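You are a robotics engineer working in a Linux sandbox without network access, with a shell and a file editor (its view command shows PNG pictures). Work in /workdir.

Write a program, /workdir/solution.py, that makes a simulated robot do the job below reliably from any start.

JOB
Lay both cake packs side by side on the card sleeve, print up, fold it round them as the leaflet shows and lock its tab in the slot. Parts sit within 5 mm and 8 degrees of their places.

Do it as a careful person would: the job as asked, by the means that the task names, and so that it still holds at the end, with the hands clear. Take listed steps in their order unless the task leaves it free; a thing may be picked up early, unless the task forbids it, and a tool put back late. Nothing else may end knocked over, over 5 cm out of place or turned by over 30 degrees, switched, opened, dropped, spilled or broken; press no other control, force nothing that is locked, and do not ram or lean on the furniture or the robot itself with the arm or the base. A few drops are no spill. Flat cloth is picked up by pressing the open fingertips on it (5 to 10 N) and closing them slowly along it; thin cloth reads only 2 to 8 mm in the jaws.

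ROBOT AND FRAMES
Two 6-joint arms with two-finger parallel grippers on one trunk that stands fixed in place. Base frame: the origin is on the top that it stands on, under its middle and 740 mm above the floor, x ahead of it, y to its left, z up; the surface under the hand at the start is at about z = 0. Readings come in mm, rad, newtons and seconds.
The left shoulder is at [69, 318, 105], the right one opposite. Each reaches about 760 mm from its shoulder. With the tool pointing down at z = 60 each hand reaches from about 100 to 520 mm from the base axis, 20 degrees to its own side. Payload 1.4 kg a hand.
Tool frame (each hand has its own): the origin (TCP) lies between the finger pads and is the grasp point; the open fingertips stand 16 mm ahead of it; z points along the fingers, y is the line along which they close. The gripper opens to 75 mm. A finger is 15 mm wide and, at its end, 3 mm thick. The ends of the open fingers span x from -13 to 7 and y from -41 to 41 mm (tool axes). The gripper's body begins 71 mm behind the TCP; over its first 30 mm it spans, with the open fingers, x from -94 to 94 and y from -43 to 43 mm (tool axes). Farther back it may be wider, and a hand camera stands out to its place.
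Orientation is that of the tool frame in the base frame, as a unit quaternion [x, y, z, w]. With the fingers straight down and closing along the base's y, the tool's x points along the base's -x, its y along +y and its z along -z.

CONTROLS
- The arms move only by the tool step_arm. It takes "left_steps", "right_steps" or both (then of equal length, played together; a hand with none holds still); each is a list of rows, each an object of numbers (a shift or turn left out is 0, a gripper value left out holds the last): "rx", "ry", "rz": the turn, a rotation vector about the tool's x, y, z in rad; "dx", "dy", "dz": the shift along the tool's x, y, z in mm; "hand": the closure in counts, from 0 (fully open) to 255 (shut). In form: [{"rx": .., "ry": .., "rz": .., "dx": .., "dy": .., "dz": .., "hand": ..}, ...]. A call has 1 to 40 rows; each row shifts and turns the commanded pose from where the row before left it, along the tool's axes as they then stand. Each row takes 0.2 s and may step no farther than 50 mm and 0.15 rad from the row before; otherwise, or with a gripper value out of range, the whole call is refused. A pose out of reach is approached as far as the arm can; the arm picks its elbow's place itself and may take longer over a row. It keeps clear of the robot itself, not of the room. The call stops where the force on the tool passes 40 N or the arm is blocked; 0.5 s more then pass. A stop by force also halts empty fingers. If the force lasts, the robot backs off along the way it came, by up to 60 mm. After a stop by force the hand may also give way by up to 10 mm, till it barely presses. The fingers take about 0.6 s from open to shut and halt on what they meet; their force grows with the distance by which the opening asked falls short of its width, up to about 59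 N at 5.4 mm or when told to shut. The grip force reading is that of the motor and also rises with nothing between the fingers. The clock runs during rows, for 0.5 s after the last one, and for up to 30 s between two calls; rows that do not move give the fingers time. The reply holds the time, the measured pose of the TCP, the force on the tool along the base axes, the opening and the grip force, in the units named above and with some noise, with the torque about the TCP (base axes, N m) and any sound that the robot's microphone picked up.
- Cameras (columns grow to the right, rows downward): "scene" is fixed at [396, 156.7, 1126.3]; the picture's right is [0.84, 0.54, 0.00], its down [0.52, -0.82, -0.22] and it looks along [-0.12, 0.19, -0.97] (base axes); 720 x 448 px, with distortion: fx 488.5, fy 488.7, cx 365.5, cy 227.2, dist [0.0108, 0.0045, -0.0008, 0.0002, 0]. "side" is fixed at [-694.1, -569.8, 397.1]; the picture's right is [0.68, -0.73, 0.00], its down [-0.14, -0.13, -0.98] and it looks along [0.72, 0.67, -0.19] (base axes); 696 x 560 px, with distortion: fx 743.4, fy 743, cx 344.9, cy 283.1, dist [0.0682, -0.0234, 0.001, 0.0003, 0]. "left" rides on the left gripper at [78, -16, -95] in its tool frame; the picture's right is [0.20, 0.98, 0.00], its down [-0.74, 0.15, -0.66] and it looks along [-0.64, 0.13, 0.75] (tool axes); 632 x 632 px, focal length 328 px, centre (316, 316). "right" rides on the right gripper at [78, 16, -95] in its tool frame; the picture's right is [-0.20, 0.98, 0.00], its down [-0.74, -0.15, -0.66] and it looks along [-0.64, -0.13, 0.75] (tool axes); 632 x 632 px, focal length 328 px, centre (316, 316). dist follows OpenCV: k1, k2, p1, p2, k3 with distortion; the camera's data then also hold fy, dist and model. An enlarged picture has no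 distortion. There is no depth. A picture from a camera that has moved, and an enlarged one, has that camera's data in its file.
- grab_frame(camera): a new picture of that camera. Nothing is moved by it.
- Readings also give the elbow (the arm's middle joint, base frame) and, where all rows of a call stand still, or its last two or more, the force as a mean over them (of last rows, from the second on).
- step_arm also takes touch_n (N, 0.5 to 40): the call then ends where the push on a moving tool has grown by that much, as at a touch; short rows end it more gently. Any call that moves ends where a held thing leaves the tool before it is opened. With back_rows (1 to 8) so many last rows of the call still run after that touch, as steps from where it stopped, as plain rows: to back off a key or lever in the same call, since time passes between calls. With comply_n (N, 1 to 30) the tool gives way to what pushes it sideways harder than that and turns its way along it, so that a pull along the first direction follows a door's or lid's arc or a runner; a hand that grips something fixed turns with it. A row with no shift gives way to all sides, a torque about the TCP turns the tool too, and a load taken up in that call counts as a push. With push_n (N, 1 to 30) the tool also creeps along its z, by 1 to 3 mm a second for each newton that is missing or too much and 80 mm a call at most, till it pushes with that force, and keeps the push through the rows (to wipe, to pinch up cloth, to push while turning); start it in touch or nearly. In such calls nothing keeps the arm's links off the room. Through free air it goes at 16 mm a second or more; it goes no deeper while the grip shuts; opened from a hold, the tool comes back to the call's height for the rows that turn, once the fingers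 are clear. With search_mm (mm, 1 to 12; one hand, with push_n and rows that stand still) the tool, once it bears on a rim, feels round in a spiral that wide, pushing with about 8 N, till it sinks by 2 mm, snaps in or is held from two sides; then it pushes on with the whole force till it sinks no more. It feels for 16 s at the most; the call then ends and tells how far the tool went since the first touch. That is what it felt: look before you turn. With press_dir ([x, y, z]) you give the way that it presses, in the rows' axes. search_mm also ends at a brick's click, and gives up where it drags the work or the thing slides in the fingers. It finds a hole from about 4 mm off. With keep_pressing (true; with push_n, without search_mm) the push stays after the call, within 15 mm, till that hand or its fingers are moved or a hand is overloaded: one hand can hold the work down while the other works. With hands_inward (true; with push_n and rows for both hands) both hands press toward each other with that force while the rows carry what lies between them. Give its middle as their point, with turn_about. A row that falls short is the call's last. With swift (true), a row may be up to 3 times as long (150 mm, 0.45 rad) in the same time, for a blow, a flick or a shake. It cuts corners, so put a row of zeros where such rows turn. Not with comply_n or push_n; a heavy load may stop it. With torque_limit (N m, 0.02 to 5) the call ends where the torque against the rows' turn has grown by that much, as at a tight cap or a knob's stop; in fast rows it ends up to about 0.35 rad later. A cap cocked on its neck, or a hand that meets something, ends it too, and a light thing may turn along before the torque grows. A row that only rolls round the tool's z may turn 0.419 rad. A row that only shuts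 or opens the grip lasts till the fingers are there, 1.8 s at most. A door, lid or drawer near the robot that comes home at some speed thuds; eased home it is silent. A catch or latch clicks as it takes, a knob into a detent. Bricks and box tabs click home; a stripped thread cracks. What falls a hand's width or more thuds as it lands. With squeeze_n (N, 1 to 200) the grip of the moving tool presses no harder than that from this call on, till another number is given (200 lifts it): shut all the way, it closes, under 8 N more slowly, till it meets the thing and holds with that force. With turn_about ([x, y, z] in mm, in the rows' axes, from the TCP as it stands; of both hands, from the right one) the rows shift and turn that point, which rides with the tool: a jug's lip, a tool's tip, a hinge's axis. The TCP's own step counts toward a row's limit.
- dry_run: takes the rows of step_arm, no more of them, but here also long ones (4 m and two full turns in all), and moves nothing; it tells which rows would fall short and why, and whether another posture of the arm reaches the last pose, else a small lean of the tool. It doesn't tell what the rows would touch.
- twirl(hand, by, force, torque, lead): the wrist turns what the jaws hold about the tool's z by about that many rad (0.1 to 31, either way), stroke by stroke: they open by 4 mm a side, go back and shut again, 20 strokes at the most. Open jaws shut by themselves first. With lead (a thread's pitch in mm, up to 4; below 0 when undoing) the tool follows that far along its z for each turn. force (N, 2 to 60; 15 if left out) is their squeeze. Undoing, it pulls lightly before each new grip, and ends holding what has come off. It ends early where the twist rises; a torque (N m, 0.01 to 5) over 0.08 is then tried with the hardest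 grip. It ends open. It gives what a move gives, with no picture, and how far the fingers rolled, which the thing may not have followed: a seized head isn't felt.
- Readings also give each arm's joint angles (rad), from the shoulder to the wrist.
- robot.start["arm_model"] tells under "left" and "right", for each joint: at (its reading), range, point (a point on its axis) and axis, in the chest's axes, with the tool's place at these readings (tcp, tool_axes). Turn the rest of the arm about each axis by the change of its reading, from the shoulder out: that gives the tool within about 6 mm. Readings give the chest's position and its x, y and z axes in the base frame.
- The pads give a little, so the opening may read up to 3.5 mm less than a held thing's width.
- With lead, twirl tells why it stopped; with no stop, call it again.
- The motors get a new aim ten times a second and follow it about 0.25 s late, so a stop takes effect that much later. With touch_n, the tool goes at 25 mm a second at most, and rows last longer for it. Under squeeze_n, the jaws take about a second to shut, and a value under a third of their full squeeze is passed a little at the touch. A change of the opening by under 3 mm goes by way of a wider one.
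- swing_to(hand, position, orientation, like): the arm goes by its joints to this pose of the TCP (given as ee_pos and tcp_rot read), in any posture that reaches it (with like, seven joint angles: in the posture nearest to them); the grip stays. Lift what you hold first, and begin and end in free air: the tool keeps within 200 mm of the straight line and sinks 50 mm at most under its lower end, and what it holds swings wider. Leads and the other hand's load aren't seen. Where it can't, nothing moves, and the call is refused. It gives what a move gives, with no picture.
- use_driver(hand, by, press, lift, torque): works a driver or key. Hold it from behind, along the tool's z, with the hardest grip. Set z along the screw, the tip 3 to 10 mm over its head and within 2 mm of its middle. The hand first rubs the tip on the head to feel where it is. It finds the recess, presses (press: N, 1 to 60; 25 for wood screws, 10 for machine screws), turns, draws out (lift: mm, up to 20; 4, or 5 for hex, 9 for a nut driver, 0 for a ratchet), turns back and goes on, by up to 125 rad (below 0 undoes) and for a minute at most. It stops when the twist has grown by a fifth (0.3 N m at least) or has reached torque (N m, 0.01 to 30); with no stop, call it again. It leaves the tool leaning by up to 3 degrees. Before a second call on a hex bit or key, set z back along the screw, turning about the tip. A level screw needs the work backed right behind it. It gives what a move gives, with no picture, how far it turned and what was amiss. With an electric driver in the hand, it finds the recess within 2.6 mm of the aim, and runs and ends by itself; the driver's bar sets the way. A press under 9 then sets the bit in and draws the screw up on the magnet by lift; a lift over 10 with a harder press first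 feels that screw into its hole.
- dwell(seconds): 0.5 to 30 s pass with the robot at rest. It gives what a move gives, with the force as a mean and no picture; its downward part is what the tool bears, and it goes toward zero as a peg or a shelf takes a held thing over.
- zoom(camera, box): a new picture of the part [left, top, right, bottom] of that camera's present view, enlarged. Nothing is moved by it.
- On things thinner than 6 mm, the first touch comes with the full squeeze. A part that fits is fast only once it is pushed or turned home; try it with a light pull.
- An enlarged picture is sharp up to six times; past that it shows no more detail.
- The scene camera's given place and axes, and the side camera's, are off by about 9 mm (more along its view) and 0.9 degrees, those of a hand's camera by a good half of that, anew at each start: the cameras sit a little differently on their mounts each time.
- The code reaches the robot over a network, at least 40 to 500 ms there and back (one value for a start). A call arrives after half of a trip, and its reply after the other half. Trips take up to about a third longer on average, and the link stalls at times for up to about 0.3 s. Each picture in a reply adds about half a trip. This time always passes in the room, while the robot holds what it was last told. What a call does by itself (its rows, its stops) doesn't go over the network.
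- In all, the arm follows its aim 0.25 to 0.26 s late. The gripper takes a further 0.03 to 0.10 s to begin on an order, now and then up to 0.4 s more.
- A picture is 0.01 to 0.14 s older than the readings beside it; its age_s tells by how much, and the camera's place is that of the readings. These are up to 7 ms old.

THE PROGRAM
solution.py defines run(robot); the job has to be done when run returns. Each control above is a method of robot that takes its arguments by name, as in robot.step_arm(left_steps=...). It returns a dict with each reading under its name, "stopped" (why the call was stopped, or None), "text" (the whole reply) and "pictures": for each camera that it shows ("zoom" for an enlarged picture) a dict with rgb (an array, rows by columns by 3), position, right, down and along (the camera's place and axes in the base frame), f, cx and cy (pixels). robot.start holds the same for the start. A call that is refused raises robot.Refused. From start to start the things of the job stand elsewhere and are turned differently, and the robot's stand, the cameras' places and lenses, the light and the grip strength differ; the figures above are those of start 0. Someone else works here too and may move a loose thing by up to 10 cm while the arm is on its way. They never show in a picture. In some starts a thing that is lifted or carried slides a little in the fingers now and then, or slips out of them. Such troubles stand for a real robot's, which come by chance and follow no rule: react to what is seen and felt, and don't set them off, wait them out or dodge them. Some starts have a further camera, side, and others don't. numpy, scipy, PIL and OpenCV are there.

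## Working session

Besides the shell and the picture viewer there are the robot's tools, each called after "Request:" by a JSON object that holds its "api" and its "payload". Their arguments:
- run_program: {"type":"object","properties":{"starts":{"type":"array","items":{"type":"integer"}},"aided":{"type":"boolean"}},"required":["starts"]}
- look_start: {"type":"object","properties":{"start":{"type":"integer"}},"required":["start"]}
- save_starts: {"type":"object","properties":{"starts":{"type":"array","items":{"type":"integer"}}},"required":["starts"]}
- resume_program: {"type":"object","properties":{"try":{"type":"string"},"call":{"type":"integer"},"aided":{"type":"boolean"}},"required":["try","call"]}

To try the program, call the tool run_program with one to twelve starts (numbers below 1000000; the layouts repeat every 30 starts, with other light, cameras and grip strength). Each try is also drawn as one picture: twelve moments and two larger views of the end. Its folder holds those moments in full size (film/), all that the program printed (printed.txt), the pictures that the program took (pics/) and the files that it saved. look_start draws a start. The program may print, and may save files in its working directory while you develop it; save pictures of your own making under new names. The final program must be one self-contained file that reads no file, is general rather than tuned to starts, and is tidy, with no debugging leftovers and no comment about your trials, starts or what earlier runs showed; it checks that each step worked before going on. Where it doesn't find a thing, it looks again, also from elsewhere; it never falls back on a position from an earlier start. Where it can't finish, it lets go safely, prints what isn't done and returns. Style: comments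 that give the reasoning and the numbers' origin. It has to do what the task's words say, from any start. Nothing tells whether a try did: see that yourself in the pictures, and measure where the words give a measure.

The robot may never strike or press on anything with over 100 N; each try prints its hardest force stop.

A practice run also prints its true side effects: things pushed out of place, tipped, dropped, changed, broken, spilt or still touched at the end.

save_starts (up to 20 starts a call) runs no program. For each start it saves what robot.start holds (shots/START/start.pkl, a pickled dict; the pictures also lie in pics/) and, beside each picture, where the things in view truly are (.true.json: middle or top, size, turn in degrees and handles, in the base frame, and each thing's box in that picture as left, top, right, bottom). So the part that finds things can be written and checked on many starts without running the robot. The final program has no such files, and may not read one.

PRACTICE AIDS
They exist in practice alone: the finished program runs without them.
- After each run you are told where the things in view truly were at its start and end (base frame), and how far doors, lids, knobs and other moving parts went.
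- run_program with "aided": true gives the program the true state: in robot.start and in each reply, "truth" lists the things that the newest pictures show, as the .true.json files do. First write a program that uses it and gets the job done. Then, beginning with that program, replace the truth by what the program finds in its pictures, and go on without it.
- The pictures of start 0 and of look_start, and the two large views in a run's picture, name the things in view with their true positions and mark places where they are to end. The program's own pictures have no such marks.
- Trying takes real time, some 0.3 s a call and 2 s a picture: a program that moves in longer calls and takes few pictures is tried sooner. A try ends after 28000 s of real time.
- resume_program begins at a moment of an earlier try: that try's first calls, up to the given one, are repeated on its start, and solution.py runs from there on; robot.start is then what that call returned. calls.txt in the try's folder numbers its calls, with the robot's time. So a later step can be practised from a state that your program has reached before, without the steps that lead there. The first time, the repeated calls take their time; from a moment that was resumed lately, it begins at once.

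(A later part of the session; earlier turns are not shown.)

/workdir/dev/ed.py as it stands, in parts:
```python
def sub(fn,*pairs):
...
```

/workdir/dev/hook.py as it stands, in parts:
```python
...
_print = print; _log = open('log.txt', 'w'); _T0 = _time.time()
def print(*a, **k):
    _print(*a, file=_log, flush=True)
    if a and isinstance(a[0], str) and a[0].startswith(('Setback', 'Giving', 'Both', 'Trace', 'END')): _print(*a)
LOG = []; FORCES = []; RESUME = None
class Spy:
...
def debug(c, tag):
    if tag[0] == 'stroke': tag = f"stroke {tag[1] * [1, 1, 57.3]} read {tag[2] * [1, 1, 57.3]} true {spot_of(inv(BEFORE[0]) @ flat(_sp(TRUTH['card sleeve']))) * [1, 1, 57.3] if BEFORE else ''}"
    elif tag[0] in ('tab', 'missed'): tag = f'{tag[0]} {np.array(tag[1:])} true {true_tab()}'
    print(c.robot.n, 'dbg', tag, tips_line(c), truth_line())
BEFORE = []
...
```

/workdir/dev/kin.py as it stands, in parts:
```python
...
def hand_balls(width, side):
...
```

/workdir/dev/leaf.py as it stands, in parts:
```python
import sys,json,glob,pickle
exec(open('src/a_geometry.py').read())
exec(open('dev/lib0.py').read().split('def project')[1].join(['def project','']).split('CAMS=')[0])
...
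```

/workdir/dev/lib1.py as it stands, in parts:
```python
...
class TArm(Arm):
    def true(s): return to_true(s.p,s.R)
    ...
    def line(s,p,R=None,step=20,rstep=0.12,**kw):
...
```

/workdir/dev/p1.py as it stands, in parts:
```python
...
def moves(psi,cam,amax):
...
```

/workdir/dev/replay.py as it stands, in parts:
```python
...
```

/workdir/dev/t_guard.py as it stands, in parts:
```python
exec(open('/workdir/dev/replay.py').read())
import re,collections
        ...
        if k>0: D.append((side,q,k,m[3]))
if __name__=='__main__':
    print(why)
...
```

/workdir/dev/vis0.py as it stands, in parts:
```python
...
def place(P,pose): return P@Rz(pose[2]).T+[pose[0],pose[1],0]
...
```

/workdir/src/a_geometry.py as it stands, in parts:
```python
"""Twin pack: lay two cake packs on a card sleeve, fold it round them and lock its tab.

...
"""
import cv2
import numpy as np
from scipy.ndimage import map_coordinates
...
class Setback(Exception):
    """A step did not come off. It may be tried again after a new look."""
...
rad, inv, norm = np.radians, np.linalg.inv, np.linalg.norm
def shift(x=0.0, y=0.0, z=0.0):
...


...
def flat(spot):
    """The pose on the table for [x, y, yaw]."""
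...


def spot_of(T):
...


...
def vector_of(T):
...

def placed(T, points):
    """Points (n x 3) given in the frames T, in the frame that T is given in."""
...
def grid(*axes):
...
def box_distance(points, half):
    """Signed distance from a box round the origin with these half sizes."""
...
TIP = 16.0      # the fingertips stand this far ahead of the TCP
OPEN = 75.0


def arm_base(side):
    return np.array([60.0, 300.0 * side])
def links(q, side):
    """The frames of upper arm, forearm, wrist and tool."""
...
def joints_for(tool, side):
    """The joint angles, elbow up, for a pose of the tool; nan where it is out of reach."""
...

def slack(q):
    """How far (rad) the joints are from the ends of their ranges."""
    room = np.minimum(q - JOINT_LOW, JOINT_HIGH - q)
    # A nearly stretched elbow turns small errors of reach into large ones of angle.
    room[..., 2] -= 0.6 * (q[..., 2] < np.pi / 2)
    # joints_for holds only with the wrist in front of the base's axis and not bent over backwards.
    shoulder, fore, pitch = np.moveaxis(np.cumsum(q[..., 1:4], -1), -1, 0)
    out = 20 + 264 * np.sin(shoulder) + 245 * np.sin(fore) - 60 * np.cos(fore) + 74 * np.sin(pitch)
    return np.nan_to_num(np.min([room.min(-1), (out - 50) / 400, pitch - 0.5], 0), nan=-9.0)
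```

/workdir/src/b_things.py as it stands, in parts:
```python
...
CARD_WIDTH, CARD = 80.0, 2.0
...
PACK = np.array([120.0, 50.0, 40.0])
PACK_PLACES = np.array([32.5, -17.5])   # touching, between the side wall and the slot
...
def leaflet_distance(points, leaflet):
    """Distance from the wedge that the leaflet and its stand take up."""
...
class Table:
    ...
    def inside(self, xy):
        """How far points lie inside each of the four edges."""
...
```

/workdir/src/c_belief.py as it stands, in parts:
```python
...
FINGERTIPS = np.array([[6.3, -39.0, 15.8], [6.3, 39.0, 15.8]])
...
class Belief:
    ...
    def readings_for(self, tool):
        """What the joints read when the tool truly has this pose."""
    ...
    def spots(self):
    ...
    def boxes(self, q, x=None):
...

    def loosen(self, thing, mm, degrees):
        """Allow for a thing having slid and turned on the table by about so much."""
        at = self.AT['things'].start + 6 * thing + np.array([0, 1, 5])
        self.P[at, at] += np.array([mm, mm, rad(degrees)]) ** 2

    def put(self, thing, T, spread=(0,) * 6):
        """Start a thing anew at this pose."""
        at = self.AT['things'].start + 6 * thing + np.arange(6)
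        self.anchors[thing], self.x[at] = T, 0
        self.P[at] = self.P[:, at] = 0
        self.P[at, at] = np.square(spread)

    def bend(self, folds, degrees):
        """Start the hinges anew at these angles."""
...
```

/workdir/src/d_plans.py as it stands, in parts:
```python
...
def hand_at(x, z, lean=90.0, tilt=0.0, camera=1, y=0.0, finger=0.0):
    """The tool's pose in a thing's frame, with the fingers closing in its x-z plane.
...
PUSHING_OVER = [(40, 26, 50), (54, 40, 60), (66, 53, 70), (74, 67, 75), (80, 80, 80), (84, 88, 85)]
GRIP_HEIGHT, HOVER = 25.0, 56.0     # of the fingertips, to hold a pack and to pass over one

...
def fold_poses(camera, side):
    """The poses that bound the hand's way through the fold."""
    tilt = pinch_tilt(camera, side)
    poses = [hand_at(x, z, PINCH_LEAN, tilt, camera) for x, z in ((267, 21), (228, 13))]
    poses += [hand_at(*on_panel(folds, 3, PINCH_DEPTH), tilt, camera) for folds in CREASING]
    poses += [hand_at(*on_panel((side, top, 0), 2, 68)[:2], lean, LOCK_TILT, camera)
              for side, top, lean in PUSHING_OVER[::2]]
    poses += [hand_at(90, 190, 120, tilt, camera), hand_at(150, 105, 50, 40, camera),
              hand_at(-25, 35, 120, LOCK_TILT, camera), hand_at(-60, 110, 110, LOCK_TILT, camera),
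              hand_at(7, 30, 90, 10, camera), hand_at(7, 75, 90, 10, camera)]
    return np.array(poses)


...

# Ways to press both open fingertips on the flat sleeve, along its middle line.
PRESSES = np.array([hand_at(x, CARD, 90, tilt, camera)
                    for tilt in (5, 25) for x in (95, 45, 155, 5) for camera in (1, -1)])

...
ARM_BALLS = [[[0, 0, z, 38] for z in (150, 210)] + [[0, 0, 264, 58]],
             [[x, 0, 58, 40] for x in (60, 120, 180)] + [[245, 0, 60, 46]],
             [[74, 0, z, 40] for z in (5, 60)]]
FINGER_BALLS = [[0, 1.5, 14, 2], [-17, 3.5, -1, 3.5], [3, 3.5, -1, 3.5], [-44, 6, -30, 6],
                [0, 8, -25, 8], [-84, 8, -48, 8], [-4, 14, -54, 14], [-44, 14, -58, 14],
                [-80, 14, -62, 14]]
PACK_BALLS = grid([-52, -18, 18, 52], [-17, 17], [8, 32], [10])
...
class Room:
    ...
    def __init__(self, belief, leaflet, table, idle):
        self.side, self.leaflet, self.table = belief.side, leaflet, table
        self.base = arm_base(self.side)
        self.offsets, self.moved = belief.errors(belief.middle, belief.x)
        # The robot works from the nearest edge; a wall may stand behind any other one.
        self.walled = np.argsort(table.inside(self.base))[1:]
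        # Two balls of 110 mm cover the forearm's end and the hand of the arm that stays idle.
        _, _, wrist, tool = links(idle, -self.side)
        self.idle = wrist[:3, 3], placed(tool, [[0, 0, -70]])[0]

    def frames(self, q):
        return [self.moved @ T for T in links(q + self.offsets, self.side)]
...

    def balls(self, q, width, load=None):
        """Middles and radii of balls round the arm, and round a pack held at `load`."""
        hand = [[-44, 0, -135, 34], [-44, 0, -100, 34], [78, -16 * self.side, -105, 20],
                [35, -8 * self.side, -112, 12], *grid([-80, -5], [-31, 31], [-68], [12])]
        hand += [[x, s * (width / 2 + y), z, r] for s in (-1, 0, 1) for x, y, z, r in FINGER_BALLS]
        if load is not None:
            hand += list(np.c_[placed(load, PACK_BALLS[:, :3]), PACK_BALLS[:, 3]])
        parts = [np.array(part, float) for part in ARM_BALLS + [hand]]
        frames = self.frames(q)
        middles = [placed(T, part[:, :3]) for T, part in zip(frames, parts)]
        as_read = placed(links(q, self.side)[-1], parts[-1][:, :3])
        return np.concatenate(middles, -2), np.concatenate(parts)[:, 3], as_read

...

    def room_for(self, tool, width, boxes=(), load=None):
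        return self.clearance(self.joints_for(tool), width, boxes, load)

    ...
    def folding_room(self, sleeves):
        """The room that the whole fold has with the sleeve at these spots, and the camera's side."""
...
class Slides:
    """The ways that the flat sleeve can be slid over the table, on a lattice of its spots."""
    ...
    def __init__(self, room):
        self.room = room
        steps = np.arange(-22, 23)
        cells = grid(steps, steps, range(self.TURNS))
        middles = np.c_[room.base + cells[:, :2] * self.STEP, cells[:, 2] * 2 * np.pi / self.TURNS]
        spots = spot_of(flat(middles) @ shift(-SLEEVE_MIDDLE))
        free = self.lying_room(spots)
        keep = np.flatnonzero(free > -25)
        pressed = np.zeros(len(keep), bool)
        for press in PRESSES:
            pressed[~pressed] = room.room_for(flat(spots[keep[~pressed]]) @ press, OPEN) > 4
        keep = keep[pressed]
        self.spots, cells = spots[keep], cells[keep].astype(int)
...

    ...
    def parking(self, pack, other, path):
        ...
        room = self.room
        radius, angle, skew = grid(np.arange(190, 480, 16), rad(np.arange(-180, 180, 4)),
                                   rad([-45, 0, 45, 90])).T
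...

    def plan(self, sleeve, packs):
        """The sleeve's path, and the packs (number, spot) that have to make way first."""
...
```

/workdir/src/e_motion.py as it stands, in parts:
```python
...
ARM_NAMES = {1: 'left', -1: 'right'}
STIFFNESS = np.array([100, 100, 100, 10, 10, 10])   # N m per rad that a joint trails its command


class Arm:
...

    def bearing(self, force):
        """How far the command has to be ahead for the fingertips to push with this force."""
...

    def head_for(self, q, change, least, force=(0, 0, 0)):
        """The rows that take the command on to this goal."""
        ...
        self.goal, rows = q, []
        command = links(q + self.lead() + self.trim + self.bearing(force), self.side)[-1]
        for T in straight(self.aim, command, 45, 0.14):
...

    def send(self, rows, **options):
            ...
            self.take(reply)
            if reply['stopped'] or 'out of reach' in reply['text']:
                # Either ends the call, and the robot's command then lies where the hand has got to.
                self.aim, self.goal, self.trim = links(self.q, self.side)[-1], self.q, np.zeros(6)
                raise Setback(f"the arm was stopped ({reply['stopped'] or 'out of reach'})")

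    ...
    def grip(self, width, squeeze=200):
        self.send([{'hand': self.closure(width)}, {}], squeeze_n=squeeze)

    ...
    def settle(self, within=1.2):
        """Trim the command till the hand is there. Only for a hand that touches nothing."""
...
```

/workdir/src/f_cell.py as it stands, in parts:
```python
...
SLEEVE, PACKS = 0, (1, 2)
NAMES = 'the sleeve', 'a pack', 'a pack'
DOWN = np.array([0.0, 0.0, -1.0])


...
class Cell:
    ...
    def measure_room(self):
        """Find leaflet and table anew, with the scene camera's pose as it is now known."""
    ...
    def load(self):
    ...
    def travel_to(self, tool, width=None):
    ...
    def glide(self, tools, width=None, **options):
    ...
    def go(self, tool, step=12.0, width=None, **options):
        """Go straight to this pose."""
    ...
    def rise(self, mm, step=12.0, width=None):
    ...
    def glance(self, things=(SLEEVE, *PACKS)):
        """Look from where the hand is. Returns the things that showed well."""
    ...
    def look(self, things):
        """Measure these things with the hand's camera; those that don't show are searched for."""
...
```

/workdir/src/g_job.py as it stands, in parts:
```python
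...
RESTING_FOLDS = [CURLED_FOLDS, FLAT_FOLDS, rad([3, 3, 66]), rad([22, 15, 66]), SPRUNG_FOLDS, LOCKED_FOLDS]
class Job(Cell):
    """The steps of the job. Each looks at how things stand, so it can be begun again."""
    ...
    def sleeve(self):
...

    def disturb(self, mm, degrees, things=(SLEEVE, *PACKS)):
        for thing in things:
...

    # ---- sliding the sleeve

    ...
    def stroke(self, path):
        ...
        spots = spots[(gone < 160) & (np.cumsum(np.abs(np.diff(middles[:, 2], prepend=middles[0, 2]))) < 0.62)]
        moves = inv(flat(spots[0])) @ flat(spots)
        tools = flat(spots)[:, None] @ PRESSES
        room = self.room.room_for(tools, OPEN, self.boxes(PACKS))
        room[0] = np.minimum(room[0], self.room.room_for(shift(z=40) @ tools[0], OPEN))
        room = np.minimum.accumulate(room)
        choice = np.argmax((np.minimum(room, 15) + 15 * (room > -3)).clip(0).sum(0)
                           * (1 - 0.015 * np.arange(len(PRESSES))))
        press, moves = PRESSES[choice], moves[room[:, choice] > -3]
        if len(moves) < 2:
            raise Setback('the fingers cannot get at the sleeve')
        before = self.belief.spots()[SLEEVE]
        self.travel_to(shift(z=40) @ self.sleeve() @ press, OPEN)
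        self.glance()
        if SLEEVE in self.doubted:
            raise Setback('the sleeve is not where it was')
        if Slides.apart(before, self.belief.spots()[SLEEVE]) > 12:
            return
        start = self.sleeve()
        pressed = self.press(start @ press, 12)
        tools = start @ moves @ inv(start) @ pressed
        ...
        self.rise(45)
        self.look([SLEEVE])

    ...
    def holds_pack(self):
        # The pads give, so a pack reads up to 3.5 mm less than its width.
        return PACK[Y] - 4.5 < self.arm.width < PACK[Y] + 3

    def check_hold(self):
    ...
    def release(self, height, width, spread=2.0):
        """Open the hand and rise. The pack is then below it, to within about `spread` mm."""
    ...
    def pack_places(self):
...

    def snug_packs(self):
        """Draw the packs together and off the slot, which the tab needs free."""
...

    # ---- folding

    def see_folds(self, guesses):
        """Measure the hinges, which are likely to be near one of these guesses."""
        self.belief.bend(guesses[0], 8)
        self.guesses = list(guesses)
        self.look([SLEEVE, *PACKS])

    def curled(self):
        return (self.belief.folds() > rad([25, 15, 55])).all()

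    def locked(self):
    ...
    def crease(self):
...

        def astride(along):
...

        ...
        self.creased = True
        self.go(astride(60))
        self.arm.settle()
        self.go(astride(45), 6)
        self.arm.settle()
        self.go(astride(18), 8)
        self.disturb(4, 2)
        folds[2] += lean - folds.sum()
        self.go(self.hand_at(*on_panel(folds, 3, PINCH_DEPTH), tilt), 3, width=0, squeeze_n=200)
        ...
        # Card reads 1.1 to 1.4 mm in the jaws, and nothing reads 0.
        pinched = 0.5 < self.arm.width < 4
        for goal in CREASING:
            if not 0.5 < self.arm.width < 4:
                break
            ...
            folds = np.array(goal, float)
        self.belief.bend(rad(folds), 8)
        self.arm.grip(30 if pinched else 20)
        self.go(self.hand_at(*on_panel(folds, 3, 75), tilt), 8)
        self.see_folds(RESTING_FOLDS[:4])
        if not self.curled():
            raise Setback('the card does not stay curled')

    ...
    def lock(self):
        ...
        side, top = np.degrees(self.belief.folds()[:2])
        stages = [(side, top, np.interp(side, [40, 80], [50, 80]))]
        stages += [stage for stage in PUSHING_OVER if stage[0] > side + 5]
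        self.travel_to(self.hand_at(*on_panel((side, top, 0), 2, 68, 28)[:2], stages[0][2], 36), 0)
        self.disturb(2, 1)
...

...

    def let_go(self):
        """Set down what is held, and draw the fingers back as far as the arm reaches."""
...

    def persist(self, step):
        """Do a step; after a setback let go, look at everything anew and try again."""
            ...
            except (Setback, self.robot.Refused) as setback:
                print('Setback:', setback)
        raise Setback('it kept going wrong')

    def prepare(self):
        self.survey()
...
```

View /workdir/view/m1.jpg

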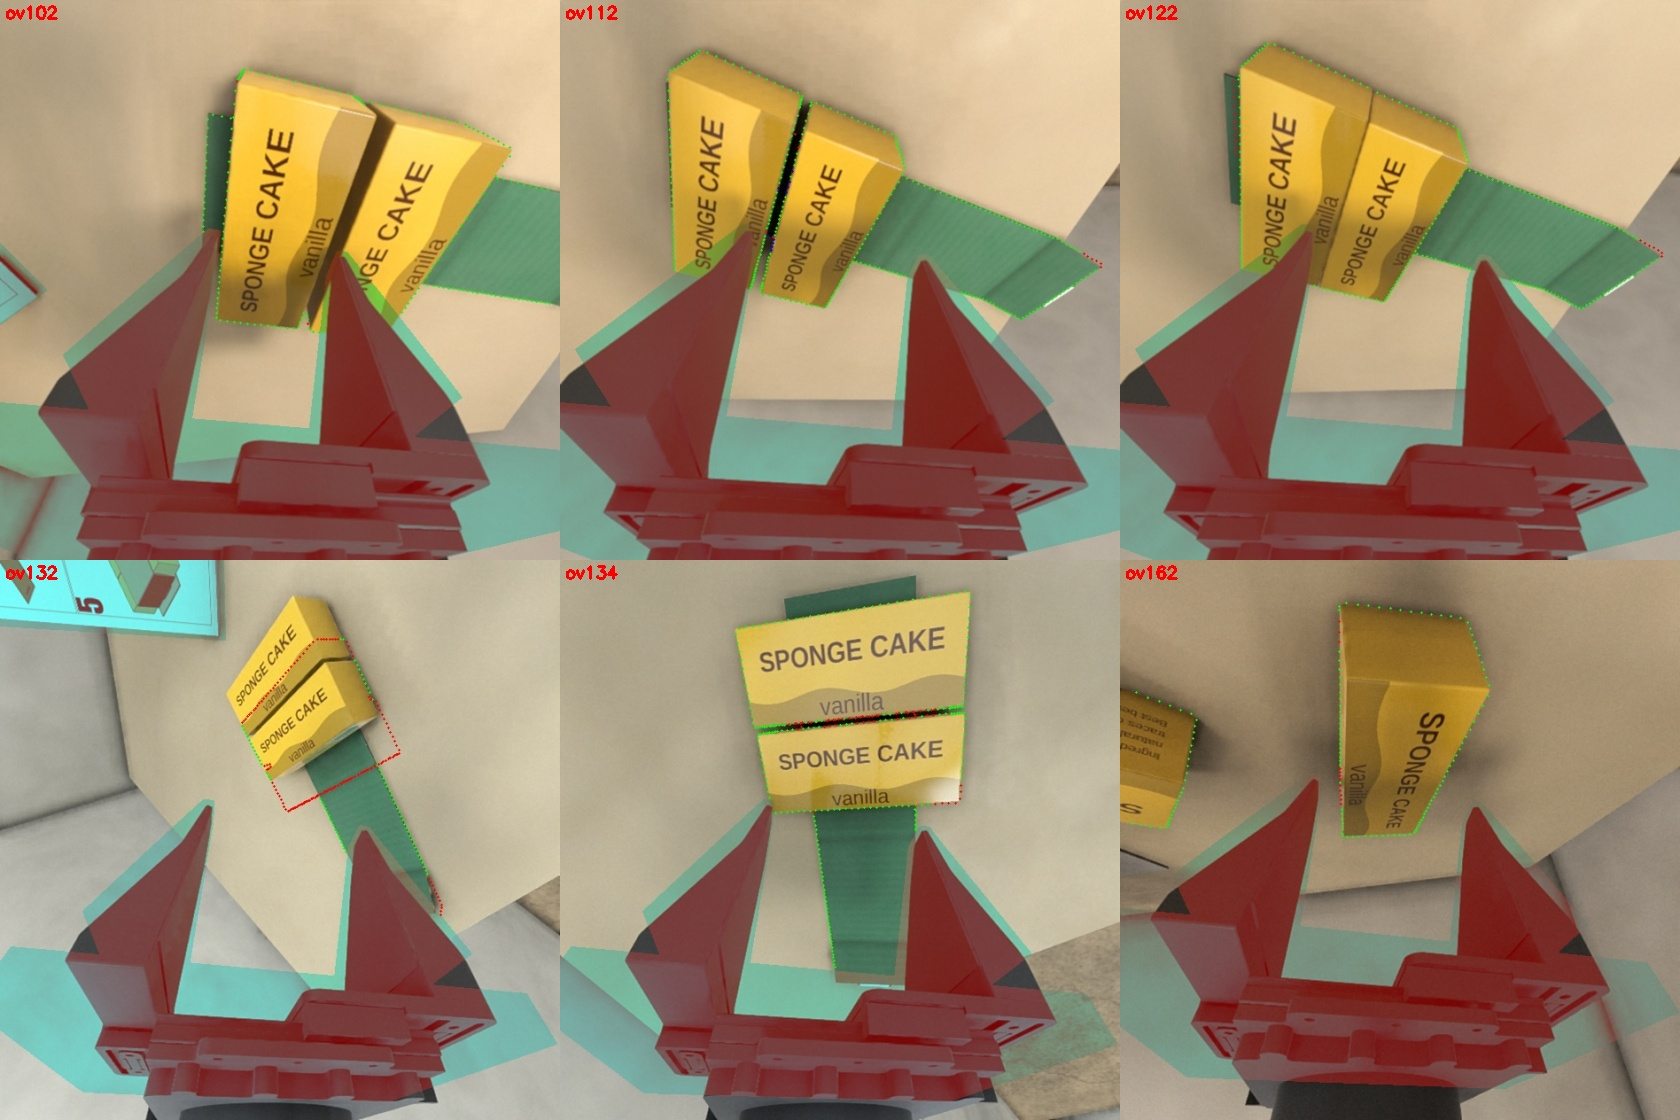

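```bash
cd /workdir; cat > /tmp/e2.py <<'E'
exec(open('/workdir/dev/ed.py').read())
sub('src/a_geometry.py',
('import cv2\n','from contextlib import suppress\n\nimport cv2\n'),
('''OPEN = 75.0
''','''OPEN = 75.0
DOWN = np.array([0.0, 0.0, -1.0])
STIFFNESS = np.array([100, 100, 100, 10, 10, 10])   # N m per rad that a joint trails its command
'''),
('''def slack(q):''','''def bearing(q, side, force):
    """How far the command has to be ahead of a posture for the fingertips to push with a force."""
    near = q[..., None, :] + np.r_[np.zeros((1, 6)), 1e-4 * np.eye(6)]
    tips = placed(links(near, side)[-1], [[0, 0, TIP]])[..., 0, :] / 1000
    levers = (tips[..., 1:, :] - tips[..., :1, :]) / 1e-4
    return (levers * np.asarray(force)[..., None, :]).sum(-1) / STIFFNESS


def slack(q):'''))
sub('src/c_belief.py',
(('    def loosen(self, thing, mm, degrees):','    def put(self'),
'''    def loosen(self, thing, mm, degrees):
        """Allow for a thing having slid and turned by about so much, with what lies on it."""
        things = self.things()
        slopes = np.zeros((len(self.x), 3))
        for other, T in enumerate(inv(things[thing]) @ things):
            riding = thing == 0 and other != self.held and (np.abs(T[:2, 3]) < [60, 30]).all()
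            if other == thing or riding:
                at = self.AT['things'].start + 6 * other
                slopes[at:at + 2] = T[:2, :2].T @ [[1, 0, -T[Y, 3]], [0, 1, T[X, 3]]]
                slopes[at + 5, 2] = 1
        self.P += slopes @ np.diag([mm, mm, rad(degrees)]) ** 2 @ slopes.T

'''))
sub('src/d_plans.py',
('for tilt in (5, 25) for x in (95, 45, 155, 5) for camera in (1, -1)])','for tilt in (10, 25, -8) for x in (95, 45, 155, 5) for camera in (1, -1)])'),
('''# Ways to press both open fingertips on the flat sleeve, along its middle line.
''','''# Ways to press both open fingertips on the flat sleeve, along its middle line but off the slot.
# A tilt of 10 degrees puts the wrist right above them, so that the push doesn't bend it.
'''),
('''        self.idle = wrist[:3, 3], placed(tool, [[0, 0, -70]])[0]
''','''        self.idle = wrist[:3, 3], placed(tool, [[0, 0, -70]])[0]
        self.wariness = 5.0     # mm added to what the robot's own guard is known to keep free
'''),
(('    def balls(self, q, width, load=None):','    def room_for('),
'''    def hand_balls(self, width):
        body = [[-44, 0, -135, 34], [-44, 0, -100, 34], [84, -18 * self.side, -100, 20],
                [35, -8 * self.side, -112, 12], *grid([-80, -5], [-31, 31], [-68], [12])]
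        return np.array(body + [[x, s * (width / 2 + y), z, r]
                                for s in (-1, 0, 1) for x, y, z, r in FINGER_BALLS])

    def balls(self, q, width, load=None):
        """Middles and radii of balls round the arm, and round a pack held at `load`."""
        parts = [np.array(part, float) for part in ARM_BALLS] + [self.hand_balls(width)]
        if load is not None:
            parts[-1] = np.r_[parts[-1], np.c_[placed(load, PACK_BALLS[:, :3]), PACK_BALLS[:, 3]]]
        middles = [placed(T, part[:, :3]) for T, part in zip(self.frames(q), parts)]
        return np.concatenate(middles, -2), np.concatenate(parts)[:, 3]

    def allowance(self, q, width):
        """The room (mm) that a commanded posture has before the robot refuses it."""
        balls = self.hand_balls(width)
        P = placed(links(np.nan_to_num(q), self.side)[-1], balls[:, :3])
        # Its guard keeps the hand off the arm's base plate and column, and off the mast's foot.
        # These sizes are a fit, good to about 8 mm, to what dry_run answers.
        gaps = np.min([box_distance(P - [*self.base, 0], [0, 60, 33]) - 47,
                       box_distance(P - [*self.base, 0], [0, 0, 112]) - 62,
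                       box_distance(P, [0, 0, 40]) - 51], 0)
        return np.minimum((gaps - balls[:, 3]).min(-1) - self.wariness, 400 * (slack(q) - 0.04))

    def clearance(self, q, width, boxes=(), load=None):
        """The room left (mm) beyond the safety margins, also round boxes (pose, half sizes)."""
        P, radius = self.balls(np.nan_to_num(q), width, load)
        gaps = [leaflet_distance(P, self.leaflet) - 18,
                self.table.inside(P)[..., self.walled].min(-1),
                norm(P[..., :2], axis=-1) - np.where(P[..., Z] < 70, 60, 45)]
        gaps += [norm(P - middle, axis=-1) - 110 for middle in self.idle]
        gaps += [box_distance(placed(inv(T), P), half) - 8 for T, half in boxes]
        return np.minimum((np.min(gaps, 0) - radius).min(-1), self.allowance(q, width))

    def pressing_room(self, tool, force, boxes=()):
        """The room of the open hand while it pushes, for which its command lies well beyond it."""
        q = self.joints_for(tool)
        return np.minimum(self.clearance(q, OPEN, boxes),
                          self.allowance(q + bearing(q, self.side, force), OPEN))

'''),
('room.room_for(flat(spots[keep[~pressed]]) @ press, OPEN) > 4','room.pressing_room(flat(spots[keep[~pressed]]) @ press, 7 * DOWN) > 4'),
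('''        radius, angle, skew =''','''        radius, angle, skew ='''),
('''hand_at(7, 30, 90, 10, camera), hand_at(7, 75, 90, 10, camera)]''','''hand_at(7, 30, 90, 10, camera), hand_at(7, 75, 90, 10, camera),
              hand_at(*INSPECTING, camera)]'''),
('''GRIP_HEIGHT, HOVER =''','''INSPECTING = (-20, 62, 102, 12)     # x, z, lean and tilt from which both packs and the lip show
GRIP_HEIGHT, HOVER ='''),
)
sub('src/e_motion.py',
('''STIFFNESS = np.array([100, 100, 100, 10, 10, 10])   # N m per rad that a joint trails its command
''',''),
(('    def bearing(self, force):','    def head_for('),''),
('self.trim + self.bearing(force)','self.trim + bearing(q, self.side, force)'),
)
sub('src/f_cell.py',
('''DOWN = np.array([0.0, 0.0, -1.0])
''',''),
)
sub('src/g_job.py',
(('    def disturb(self','    # ---- sliding'),
'''    def disturb(self, mm, degrees):
        """Allow for the sleeve having moved so much, and the packs on it by a third of that."""
        for thing, share in (SLEEVE, 1), (PACKS[0], 1 / 3), (PACKS[1], 1 / 3):
            self.belief.loosen(thing, share * mm, share * degrees)

'''),
(('        moves = inv(flat(spots[0])) @ flat(spots)','        before = self.belief.spots()[SLEEVE]'),
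'''        moves = inv(flat(spots[0])) @ flat(spots)
        tools = flat(spots)[:, None] @ PRESSES
        # The card's friction on the table, about 0.4 of the push, would tip the soft wrist.
        ways = np.gradient(placed(tools, FINGERTIPS), axis=0)
        pushes = DOWN + 0.4 * (ways / (norm(ways, axis=-1, keepdims=True) + 0.01)).mean(-2)
        # The harder push turns the card better; the lighter one needs less room.
        newtons = np.array([12, 7])
        room = np.stack([self.room.pressing_room(tools, n * pushes, self.boxes(PACKS)) for n in newtons], 1)
        room[0] = np.min([room[0], [self.room.pressing_room(tools[0], n * DOWN) for n in newtons],
                          2 * [self.room.room_for(shift(z=30) @ tools[0], OPEN)]], 0)
        room = np.minimum.accumulate(room)
        merit = ((np.minimum(room, 15) + 15 * (room > -3)).clip(0).sum(0)
                 * (1 - 0.01 * np.arange(len(PRESSES))) * [[1], [0.8]])
        hard, way = np.unravel_index(merit.argmax(), merit.shape)
        press, done = PRESSES[way], room[:, hard, way] > -3
        if done.sum() < 2:
            raise Setback('the fingers cannot get at the sleeve')
'''),
('self.travel_to(shift(z=40) @ self.sleeve() @ press, OPEN)','self.travel_to(shift(z=30) @ self.sleeve() @ press, OPEN)'),
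(('        pressed = self.press(start @ press, 12)','        self.look([SLEEVE])'),
'''        pressed = self.press(start @ press, newtons[hard])
        try:
            self.glide(start @ moves[done] @ inv(start) @ pressed, force=newtons[hard] * pushes[done, way])
        finally:
            self.belief.put(SLEEVE, flat(spot_of(self.tool() @ inv(pressed) @ start)))
            slid = vector_of(inv(start) @ self.sleeve())
            self.belief.loosen(SLEEVE, 5 + 0.1 * norm(slid[:2]) + 20 * abs(slid[5]), 3 + 12 * abs(slid[5]))
        self.debug(('stroke', spot_of(moves[done][-1]), spot_of(inv(start) @ self.sleeve()), newtons[hard], way))
        self.draw_back()
'''),
('''        # The pads give, so a pack reads up to 3.5 mm less than its width.
        return PACK[Y] - 4.5 < self.arm.width < PACK[Y] + 3
''','''        # The pads give, so a pack reads up to 3.5 mm less than its width; held askew it reads more.
        return PACK[Y] - 4.5 < self.arm.width < PACK[Y] + 10
'''),
(('    def snug_packs(self):','    # ---- folding'),
'''    def inspect(self):
        """Measure the packs against the sleeve's lip, which most other views hide."""
        self.travel_to(self.hand_at(*INSPECTING), OPEN)
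        if len(self.glance()) < 3:
            raise Setback('packs and sleeve cannot be made out')

    def snug_packs(self):
        """Draw the packs together and off the slot. The folded walls do the last mm or two."""
        for _ in range(3):
            near, far = self.pack_places()
            if near - far < PACK[Y] + 3 or far > PACK_PLACES[1] - 1:
                break
            # One fingertip bears on each pack, and closing the hand slides both inward.
            tool = self.hand_at((near + far) / 2, CARD + PACK[Z], 90, 10)
            self.travel_to(shift(z=16) @ tool, OPEN)
            self.press(tool, 5)
            self.arm.grip(OPEN - (near - far - PACK[Y]) - 2)
            self.rise(20, 6)
            self.belief.loosen(SLEEVE, 2, 1)
            for pack in PACKS:
                self.belief.loosen(pack, 2.5, 1)
            self.inspect()

'''),
('''        self.guesses = list(guesses)
''','''        self.guesses = list(guesses)
'''),
('''        return (self.belief.folds() > rad([25, 15, 55])).all()
''','''        """Whether the top stands steep enough to be pushed over, with its tab wall bent."""
        side, top, tab = np.degrees(self.belief.folds())
        return side + top > 48 and tab > 52
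'''),
('''        self.go(astride(60))
        self.arm.settle()
''','''        self.go(astride(62))
        # The hand's errors are other ones in this slanting posture, so it looks once more.
        self.glance([SLEEVE])
        self.debug(('astride', 62))
        folds = np.degrees(self.belief.folds())
'''),
('''        self.disturb(4, 2)
        folds[2]''','''        self.debug(('astride', 18))
        folds[2]'''),
('''        pinched = 0.5 < self.arm.width < 4
''','''        pinched = 0.5 < self.arm.width < 4
        self.debug(('pinched', 0))
'''),
('''        self.belief.bend(rad(folds), 8)
''','''        self.belief.bend(rad(folds), 8)
        self.debug(('creased', 0))
'''),
('''        self.see_folds(RESTING_FOLDS[:4])
''','''        self.disturb(9, 4)
        self.see_folds(RESTING_FOLDS[:4])
'''),
('''        stages = [(side, top, np.interp(side, [40, 80], [50, 80]))]
        stages += [stage for stage in PUSHING_OVER if stage[0] > side + 5]
''','''        stages = [(side, top, np.interp(side + top, [48, 66, 160], [38, 50, 80]))]
        stages += [stage for stage in PUSHING_OVER if stage[0] + stage[1] > side + top + 10]
'''),
(('    def let_go(self):','    def persist('),
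'''    def draw_back(self):
        """Take the fingers 45 mm off the work: along themselves, or else where there is room."""
        tool = self.belief.tool(self.arm.goal)
        outward = np.r_[tool[:2, 3] - self.room.base, 0] / norm(tool[:2, 3] - self.room.base)
        ways = np.array([-tool[:3, Z] + DOWN / -2, -DOWN, outward - DOWN, -outward - DOWN])
        ways = ways / norm(ways, axis=-1, keepdims=True) * np.arange(0, 50, 9)[:, None, None]
        tools = shift(*np.moveaxis(ways, -1, 0)) @ tool
        room = self.room.clearance(self.belief.readings_for(tools), self.arm.width)
        free = np.logical_and.accumulate(room > np.minimum(room[0], 0) - 3)
        way = free.sum(0).argmax()
        self.glide(tools[free[:, way], way])

    def let_go(self):
        """Set down what is held, and take the fingers off the work, as far as that goes."""
        if self.belief.held and self.holds_pack():
            with suppress(Setback):
                self.rise(-(self.tool() @ self.load())[Z, 3], 5)
        with suppress(Setback):
            if not self.belief.held:
                self.arm.grip(min(self.arm.width + 8, OPEN))
            elif self.holds_pack():
                self.release(CARD / 2, PACK[Y] + 12, 4)
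            else:
                self.release(CARD / 2, OPEN, 15)
        if self.tool()[Z, 3] < (200 if self.creased else 80):
            with suppress(Setback):
                self.draw_back()

'''),
('''                print('Setback:', setback)
''','''                print('Setback:', setback)
                if "robot's body" in str(setback):
                    self.room.wariness += 3
'''),
('self.disturb(4, 2)\n                    if self.creased','self.disturb(9, 4)\n                    if self.creased'),
)
sub('src/e_motion.py',
('''            if reply['stopped'] or 'out of reach' in reply['text']:
''','''            short = [line for line in reply['text'].splitlines() if 'out of reach' in line]
            if reply['stopped'] or short:
'''),
("""f"the arm was stopped ({reply['stopped'] or 'out of reach'})")""","""reply['stopped'] or short[0])"""))
sub('dev/hook.py',
("if BEFORE else ''}\"","if BEFORE else ''} N{tag[3]} way{tag[4]}\""),
("_print(*a)\nLOG","_print(*[str(x)[:110] if a[0][0] == 'S' else x for x in a])\nLOG"))
E
python3 /tmp/e2.py && dev/build.sh dev/hook.py; cat dev/t_survey.py | head -30; grep -n "balls(" src/*.py
```

```text
2097 solution.py
def run(robot):
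    robot = Spy(robot)
    try:
        c = Cell(robot); c.survey()
        for i in range(3): c.look([i])
        print(robot.last.keys())
    except Exception: traceback.print_exc(file=__import__('sys').stdout)
    pickle.dump(LOG, open('lag.pkl', 'wb'))
src/d_plans.py:104:    def hand_balls(self, width):
src/d_plans.py:110:    def balls(self, q, width, load=None):
src/d_plans.py:112:        parts = [np.array(part, float) for part in ARM_BALLS] + [self.hand_balls(width)]
src/d_plans.py:120:        balls = self.hand_balls(width)
src/d_plans.py:131:        P, radius = self.balls(np.nan_to_num(q), width, load)
src/f_cell.py:189:            P = self.room.balls(q, OPEN)[0]
src/f_cell.py:242:                hiding.append(self.room.balls(self.arm.q, OPEN)[0][:15])
```

```bash
cd /workdir; python3 -m py_compile solution.py && grep -c "def allowance\|def draw_back\|def inspect" solution.py; ls dev; ls runs/039_start{1,4,6,8,10}/ck*bring*
```

```text
3
build.sh
cal1.py
cal2.py
cal3.py
cal4.py
cal_006_start29.pkl
ck.py
e1.py
e10.py
e11.py
e12.py
e13.py
e14.py
e15.py
e16.py
e17.py
e18.py
e19.py
e2.py
e20.py
e21.py
e22.py
e23.py
e24.py
e3.py
e4.py
e5.py
e6.py
e7.py
e8.py
e9.py
ed.py
ekf.py
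hook.py
kin.py
kin0.py
last.sh
leaf.py
lib0.py
lib1.py
lib2.py
log.sh
mont.py
ortho.py
ov_arm.py
overview.py
p1.py
p2.py
plan.py
poses_006_start29.pkl
replay.py
survey.pkl
survey.py
t.py
t_guard.py
t_guard2.py
t_k.py
t_lock.py
t_route.py
t_see.py
t_survey.py
tips.py
vis0.py
x_guard.py
x_reach.py
runs/039_start1/ck010_bring_sleeve.pkl
runs/039_start1/ck043_bring_sleeve.pkl
runs/039_start1/ck092_bring_sleeve.pkl
runs/039_start1/ck115_bring_sleeve.pkl
runs/039_start10/ck010_bring_sleeve.pkl
runs/039_start4/ck010_bring_sleeve.pkl
runs/039_start4/ck041_bring_sleeve.pkl
runs/039_start4/ck051_bring_sleeve.pkl
runs/039_start4/ck061_bring_sleeve.pkl
runs/039_start4/ck072_bring_sleeve.pkl
runs/039_start4/ck083_bring_sleeve.pkl
runs/039_start4/ck094_bring_sleeve.pkl
runs/039_start4/ck105_bring_sleeve.pkl
runs/039_start4/ck115_bring_sleeve.pkl
runs/039_start4/ck124_bring_sleeve.pkl
runs/039_start6/ck012_bring_sleeve.pkl
runs/039_start6/ck039_bring_sleeve.pkl
runs/039_start6/ck046_bring_sleeve.pkl
runs/039_start6/ck053_bring_sleeve.pkl
runs/039_start6/ck060_bring_sleeve.pkl
runs/039_start6/ck067_bring_sleeve.pkl
runs/039_start6/ck074_bring_sleeve.pkl
runs/039_start6/ck083_bring_sleeve.pkl
runs/039_start6/ck090_bring_sleeve.pkl
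runs/039_start6/ck097_bring_sleeve.pkl
runs/039_start8/ck012_bring_sleeve.pkl
runs/039_start8/ck024_bring_sleeve.pkl
runs/039_start8/ck082_bring_sleeve.pkl
```

```bash
cd /workdir; ls shots/3 shots/3/pics; python3 - <<'E'
import json,glob
f=glob.glob('/workdir/shots/3/**/*scene*.true.json',recursive=True)[0]; print(f); print(open(f).read()[:700])
E
cat > dev/mock.py <<'E'
exec(open('/workdir/dev/replay.py').read())
import json,traceback
np.set_printoptions(precision=0,suppress=True)
class Fake:
    class Refused(Exception): pass
def truth(s):
    T={}
    for f in sorted(glob.glob(f'/workdir/shots/{s}/**/*.true.json',recursive=True)):
        d=json.load(open(f)); d=d if isinstance(d,list) else d.get('things',d)
        for t in d: T[t['name'],tuple(np.round(t['centre'][:2],-1))]=t
    return list(T.values())
def mock(s,verbose=False):
    r=Fake(); r.start=pickle.load(open(f'/workdir/shots/{s}/start.pkl','rb'))
    job=Job(r); log=[]; n=[0]; worst=[99,'']; step=['']
    sp=lambda t:np.r_[t['centre'][:2],rad(t['yaw'])]
    T=truth(s); P=[t for t in T if t['name']=='cake pack']; S=[t for t in T if t['name']=='card sleeve']
    if len(P)!=2 or not S: return print(s,'no truth')
    for i,t in enumerate(S[:1]+P): job.belief.put(i,flat(sp(t)))
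    job.standing=np.mean([t['centre'][:2] for t in S[:1]+P],0)
    job.lost=set(); job.margin=14; job.doubted=set(); job.measure_room()
    a=job.arm
    def send(rows,**o):
        n[0]+=1; a.q=a.goal
        al=job.room.allowance(joints_for(a.aim,a.side),a.width)
        if al<worst[0]: worst[:]=[al,step[0]]
        for w in rows:
            if 'hand' in w: a.width=OPEN*(1-w['hand']/255)
        if a.width==0 and o.get('squeeze_n')==15: a.width=49
        if a.width==0 and o.get('squeeze_n')==200: a.width=1.2
    a.send=send; a.learn=lambda:None
    def glance(things=(0,1,2)):
        job.guesses=[]; return set(things)
    job.glance=glance
    def tuck(): a.clicked=True; return True
    job.tuck_in=tuck
    def dbg(t):
        if t[0]=='stroke': log.append(f'{norm(t[1][:2]):.0f}/{np.degrees(t[1][2]):.0f}'+('' if t[3]==12 else 'L'))
    job.debug=dbg
    c=job.carry
    def carry(p,place,aside=0.): log.append('lay' if place[2,3]>1 else 'park'); return c(p,place,aside)
    job.carry=carry
    t0=time.process_time(); res='ok'
    try:
        job.slides=Slides(job.room)
        for f in (Job.bring_sleeve,Job.lay_packs,Job.snug_packs,Job.lock,Job.retire):
            step[0]=f.__name__; f(job)
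    except Setback as e:
        res=f'FAIL {step[0]}: {e}'
        if verbose: traceback.print_exc()
    sl=job.belief.spots()[0]; fr,cam=job.room.folding_room(sl[None])
    print(s,res,' '.join(log[:22]),'| end',sl[:2],np.degrees(sl[2]).round(),'room',fr,'cam',cam*a.side,'guard %.0f %s'%tuple(worst),f'{time.process_time()-t0:.0f}s',flush=True)
    return job
if __name__=='__main__':
    for s in sys.argv[1:]: mock(int(s),len(sys.argv)==2)
E
(python3 dev/mock.py 0 1 2 3 4 5 6 7 > /tmp/m1.txt 2>&1 &  python3 dev/mock.py 8 9 10 11 12 13 14 15 > /tmp/m2.txt 2>&1; wait); cat /tmp/m1.txt /tmp/m2.txt
```

```text
shots/3:
pics
start.pkl

shots/3/pics:
000_left.json
000_left.png
000_left.true.json
000_right.json
000_right.png
000_right.true.json
000_scene.json
000_scene.png
000_scene.true.json
000_side.json
000_side.png
000_side.true.json
/workdir/shots/3/pics/000_scene.true.json
{"time_s": 0.0, "things": [{"name": "card sleeve", "centre": [201.0, 216.0, 1.0], "size": [121.0, 80.0, 2.0], "yaw": 155.0, "tilt": 0, "foot_top_z": [0.0, 2.0], "box": [339, 230, 387, 269]}, {"name": "cake pack", "centre": [332.0, 318.0, 20.0], "size": [120.0, 50.0, 40.0], "yaw": 144.0, "tilt": 0, "foot_top_z": [0.0, 40.0], "box": [323, 190, 363, 225]}, {"name": "cake pack", "centre": [359.0, 499.0, 20.0], "size": [120.0, 50.0, 40.0], "yaw": 102.0, "tilt": 0, "foot_top_z": [0.0, 40.0], "box": [269, 179, 295, 200]}, {"name": "twin pack leaflet", "centre": [411.0, 16.0, 133.0], "size": [420.0, 193.0, 265.0], "yaw": -137.0, "tilt": 0, "foot_top_z": [0.0, 265.0], "box": [384, 99, 518, 271]}, {"n
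0 ok park 130/24 98/19 lay lay | end [351. 376.] 105.0 room [38.] cam [1.] guard 42 bring_sleeve 25s
1 FAIL bring_sleeve: the fingers cannot get at the sleeve park | end [219. 256.] -138.0 room [-36.] cam [-1.] guard 61 bring_sleeve 7s
2 ok park 103/-25 32/-34 33/-34 57/-28 lay lay | end [363. 429.] 112.0 room [47.] cam [1.] guard 15 bring_sleeve 34s
3 ok 71/-35 70/-34 35/-35 132/-7 156/0 112/29 106/34 lay lay | end [488. 417.] 109.0 room [56.] cam [1.] guard 19 bring_sleeve 27s
4 ok park 34/-34 17/-35 133/-8 147/16 144/30 lay lay | end [384. 424.] 107.0 room [53.] cam [1.] guard 19 lock 35s
5 ok park 144/1L 90/22 148/-0 143/-31 lay lay | end [ 177. -635.] -166.0 room [42.] cam [1.] guard 4 bring_sleeve 31s
6 FAIL bring_sleeve: the fingers cannot get at the sleeve park | end [128. 173.] 151.0 room [-18.] cam [-1.] guard 46 bring_sleeve 9s
7 ok park 111/34 142/-28 87/-35 49/-34 11/-34 lay lay | end [440. 509.] 124.0 room [42.] cam [1.] guard 13 bring_sleeve 50s
8 ok park 95/2 31/-0 140/-23 78/-34 48/-34 22/-31 lay lay | end [437. 496.] 134.0 room [41.] cam [1.] guard -1 bring_sleeve 29s
9 ok park park 136/-5 124/9 lay lay | end [366. 440.] 114.0 room [41.] cam [1.] guard 41 lay_packs 28s
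10 ok park 153/1L 158/-2 97/-34 6/-34 68/-34 lay lay | end [431. 548.] 137.0 room [35.] cam [1.] guard -2 lay_packs 33s
11 ok park 113/-35 93/-34 38/-34 31/-34 lay lay | end [439. 501.] 136.0 room [44.] cam [1.] guard 14 bring_sleeve 26s
12 ok park park 135/20 106/-26 3/-34 14/-35 31/-17 lay lay | end [358. 434.] 113.0 room [17.] cam [1.] guard 22 lay_packs 33s
13 ok 32/25 153/13 140/-26 89/-35 74/-34 25/-24 lay lay | end [441. 506.] 135.0 room [43.] cam [1.] guard 18 bring_sleeve 29s
14 ok park 157/-16 133/-25 139/-20 68/-35 122/-23 51/-1 lay lay | end [433. 388.] 118.0 room [30.] cam [1.] guard 16 bring_sleeve 43s
15 ok park 145/-7 72/-35 94/-25 14/-0 lay park lay lay | end [439. 544.] 135.0 room [10.] cam [1.] guard 19 bring_sleeve 49s
```

```bash
cd /workdir; (python3 dev/mock.py 16 17 18 19 20 21 22 > /tmp/m1.txt 2>&1 &  python3 dev/mock.py 23 24 25 26 27 28 29 > /tmp/m2.txt 2>&1; wait); cat /tmp/m1.txt /tmp/m2.txt
cat > /tmp/t.py <<'E'
__name__='x'
exec(open('/workdir/dev/mock.py').read())
for s in (1,6):
    job=mock(s); R=job.room; S=job.sleeve()
    print('sleeve',spot_of(S)); 
    print(' clear',R.room_for(S@PRESSES,OPEN)); print(' p7',R.pressing_room(S@PRESSES,7*DOWN)); print(' up',R.room_for(shift(z=30)@S@PRESSES,OPEN))
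    print(' allow',R.allowance(R.joints_for(S@PRESSES),OPEN))
    sl,*p=job.belief.spots(); path,aside=job.slides.plan(sl,p); print(path[:4]*[1,1,57.3])
E
python3 /tmp/t.py
```

```text
16 ok park 137/-10 17/-35 12/-34 26/-26 lay lay park lay | end [351. 377.] 105.0 room [43.] cam [1.] guard 41 lay_packs 31s
17 ok park 119/-27 154/-3 123/-31 16/-34 99/-35 82/-8 lay lay | end [403. 464.] 115.0 room [40.] cam [1.] guard 27 bring_sleeve 35s
18 ok park 130/-35 49/-34 30/-34 15/-32 lay lay | end [396. 433.] 120.0 room [42.] cam [1.] guard 11 bring_sleeve 29s
19 ok park park 121/5 154/0 159/0 85/28 16/34 34/26 lay lay | end [ 161. -590.] -168.0 room [45.] cam [1.] guard -3 bring_sleeve 39s
20 ok park 47/-34 108/-20 80/-5 lay lay | end [362. 445.] 115.0 room [24.] cam [1.] guard 36 bring_sleeve 32s
21 ok park 138/2 79/0 158/-0 91/-26 19/-34 24/-36 lay lay | end [152. 617.] 174.0 room [14.] cam [1.] guard -2 bring_sleeve 34s
22 ok park 65/-25 67/-34 136/10 61/27 lay lay | end [444. 505.] 121.0 room [42.] cam [1.] guard 26 bring_sleeve 29s
23 ok 125/26 156/2 157/-0 130/-19 6/-35 128/-23 94/-13 lay lay park lay | end [471. 484.] 121.0 room [48.] cam [1.] guard 14 bring_sleeve 33s
24 ok park park 155/2 63/-22 lay lay | end [366. 421.] 111.0 room [53.] cam [1.] guard 21 bring_sleeve 27s
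25 ok park park 34/-10L 112/34 143/1 61/-34 6/-34 46/-35 8/-3 lay lay | end [349. 413.] 111.0 room [13.] cam [1.] guard -0 bring_sleeve 38s
26 ok park 127/-15 43/-35 19/-34 25/-32 6/-3 lay lay | end [365. 401.] 108.0 room [27.] cam [1.] guard 23 bring_sleeve 35s
27 ok 100/32 lay lay | end [301. 147.] 57.0 room [18.] cam [1.] guard 22 lock 22s
28 ok park 140/16 26/-34 28/-34 40/-30 lay lay | end [358. 390.] 107.0 room [48.] cam [1.] guard 37 bring_sleeve 30s
29 ok park 138/-18 31/-35 3/-34 45/-29 lay lay | end [376. 420.] 110.0 room [25.] cam [1.] guard 21 bring_sleeve 30s
1 FAIL bring_sleeve: the fingers cannot get at the sleeve park | end [219. 256.] -138.0 room [-36.] cam [-1.] guard 61 bring_sleeve 9s
sleeve [219. 256.  -2.]
 clear [-430.  -43. -319.  -43. -260.    5. -219.  -12. -436.  -59. -361.  -58. -318.   -6. -286.  -20. -414.  -20. -228.  -14. -148.  -22. -102.  -11.]
 p7 [-430.  -47. -319.  -47. -260.    1. -219.  -16. -436.  -63. -361.  -66. -318.   -9. -286.  -28. -414.  -20. -228.  -14. -148.  -22. -102.  -11.]
 up [-430.  -39. -319.  -38. -260.    7. -219.   -9. -436.  -59. -361.  -58. -318.   -2. -286.  -20. -414.   -5. -228.    1. -148.   -7. -102.    4.]
 allow [-430.  -43. -319.  -43. -260.    5. -219.  -12. -436.  -59. -361.  -58. -318.   -6. -286.  -20. -414.   -9. -228.   -9. -148.   25. -102.   12.]
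[[ 219.  256. -138.]
 [ 200.  272. -135.]
 [ 224.  296. -135.]
 [ 248.  296. -135.]]
6 FAIL bring_sleeve: the fingers cannot get at the sleeve park | end [128. 173.] 151.0 room [-18.] cam [-1.] guard 46 bring_sleeve 11s
sleeve [128. 173.   3.]
 clear [-302.  -61. -111.  -39. -263.  -33.  -31.  -14. -368.  -59. -233.  -50. -345.  -40. -153.  -17.  -69.  -66.  -54.  -30. -142.  -31.  -15.   -7.]
 p7 [-302.  -61. -111.  -44. -263.  -38.  -31.  -20. -368.  -59. -233.  -54. -345.  -51. -153.  -26.  -74.  -68.  -54.  -30. -142.  -32.  -22.   -7.]
 up [-302.  -54. -111.  -30. -263.  -26.  -31.   -3. -368.  -50. -233.  -34. -345.  -32. -153.   -5.  -65.  -38.  -54.  -27. -142.  -19.  -15.   -1.]
 allow [-302.  -61. -111.  -39. -263.  -33.  -31.  -14. -368.  -59. -233.  -50. -345.  -40. -153.  -17.  -69.  -66.  -54.  -30. -142.  -31.  -15.   -7.]
[[128. 173. 151.]
 [143. 156. 150.]
 [143. 132. 150.]
 [119. 108. 150.]]
```

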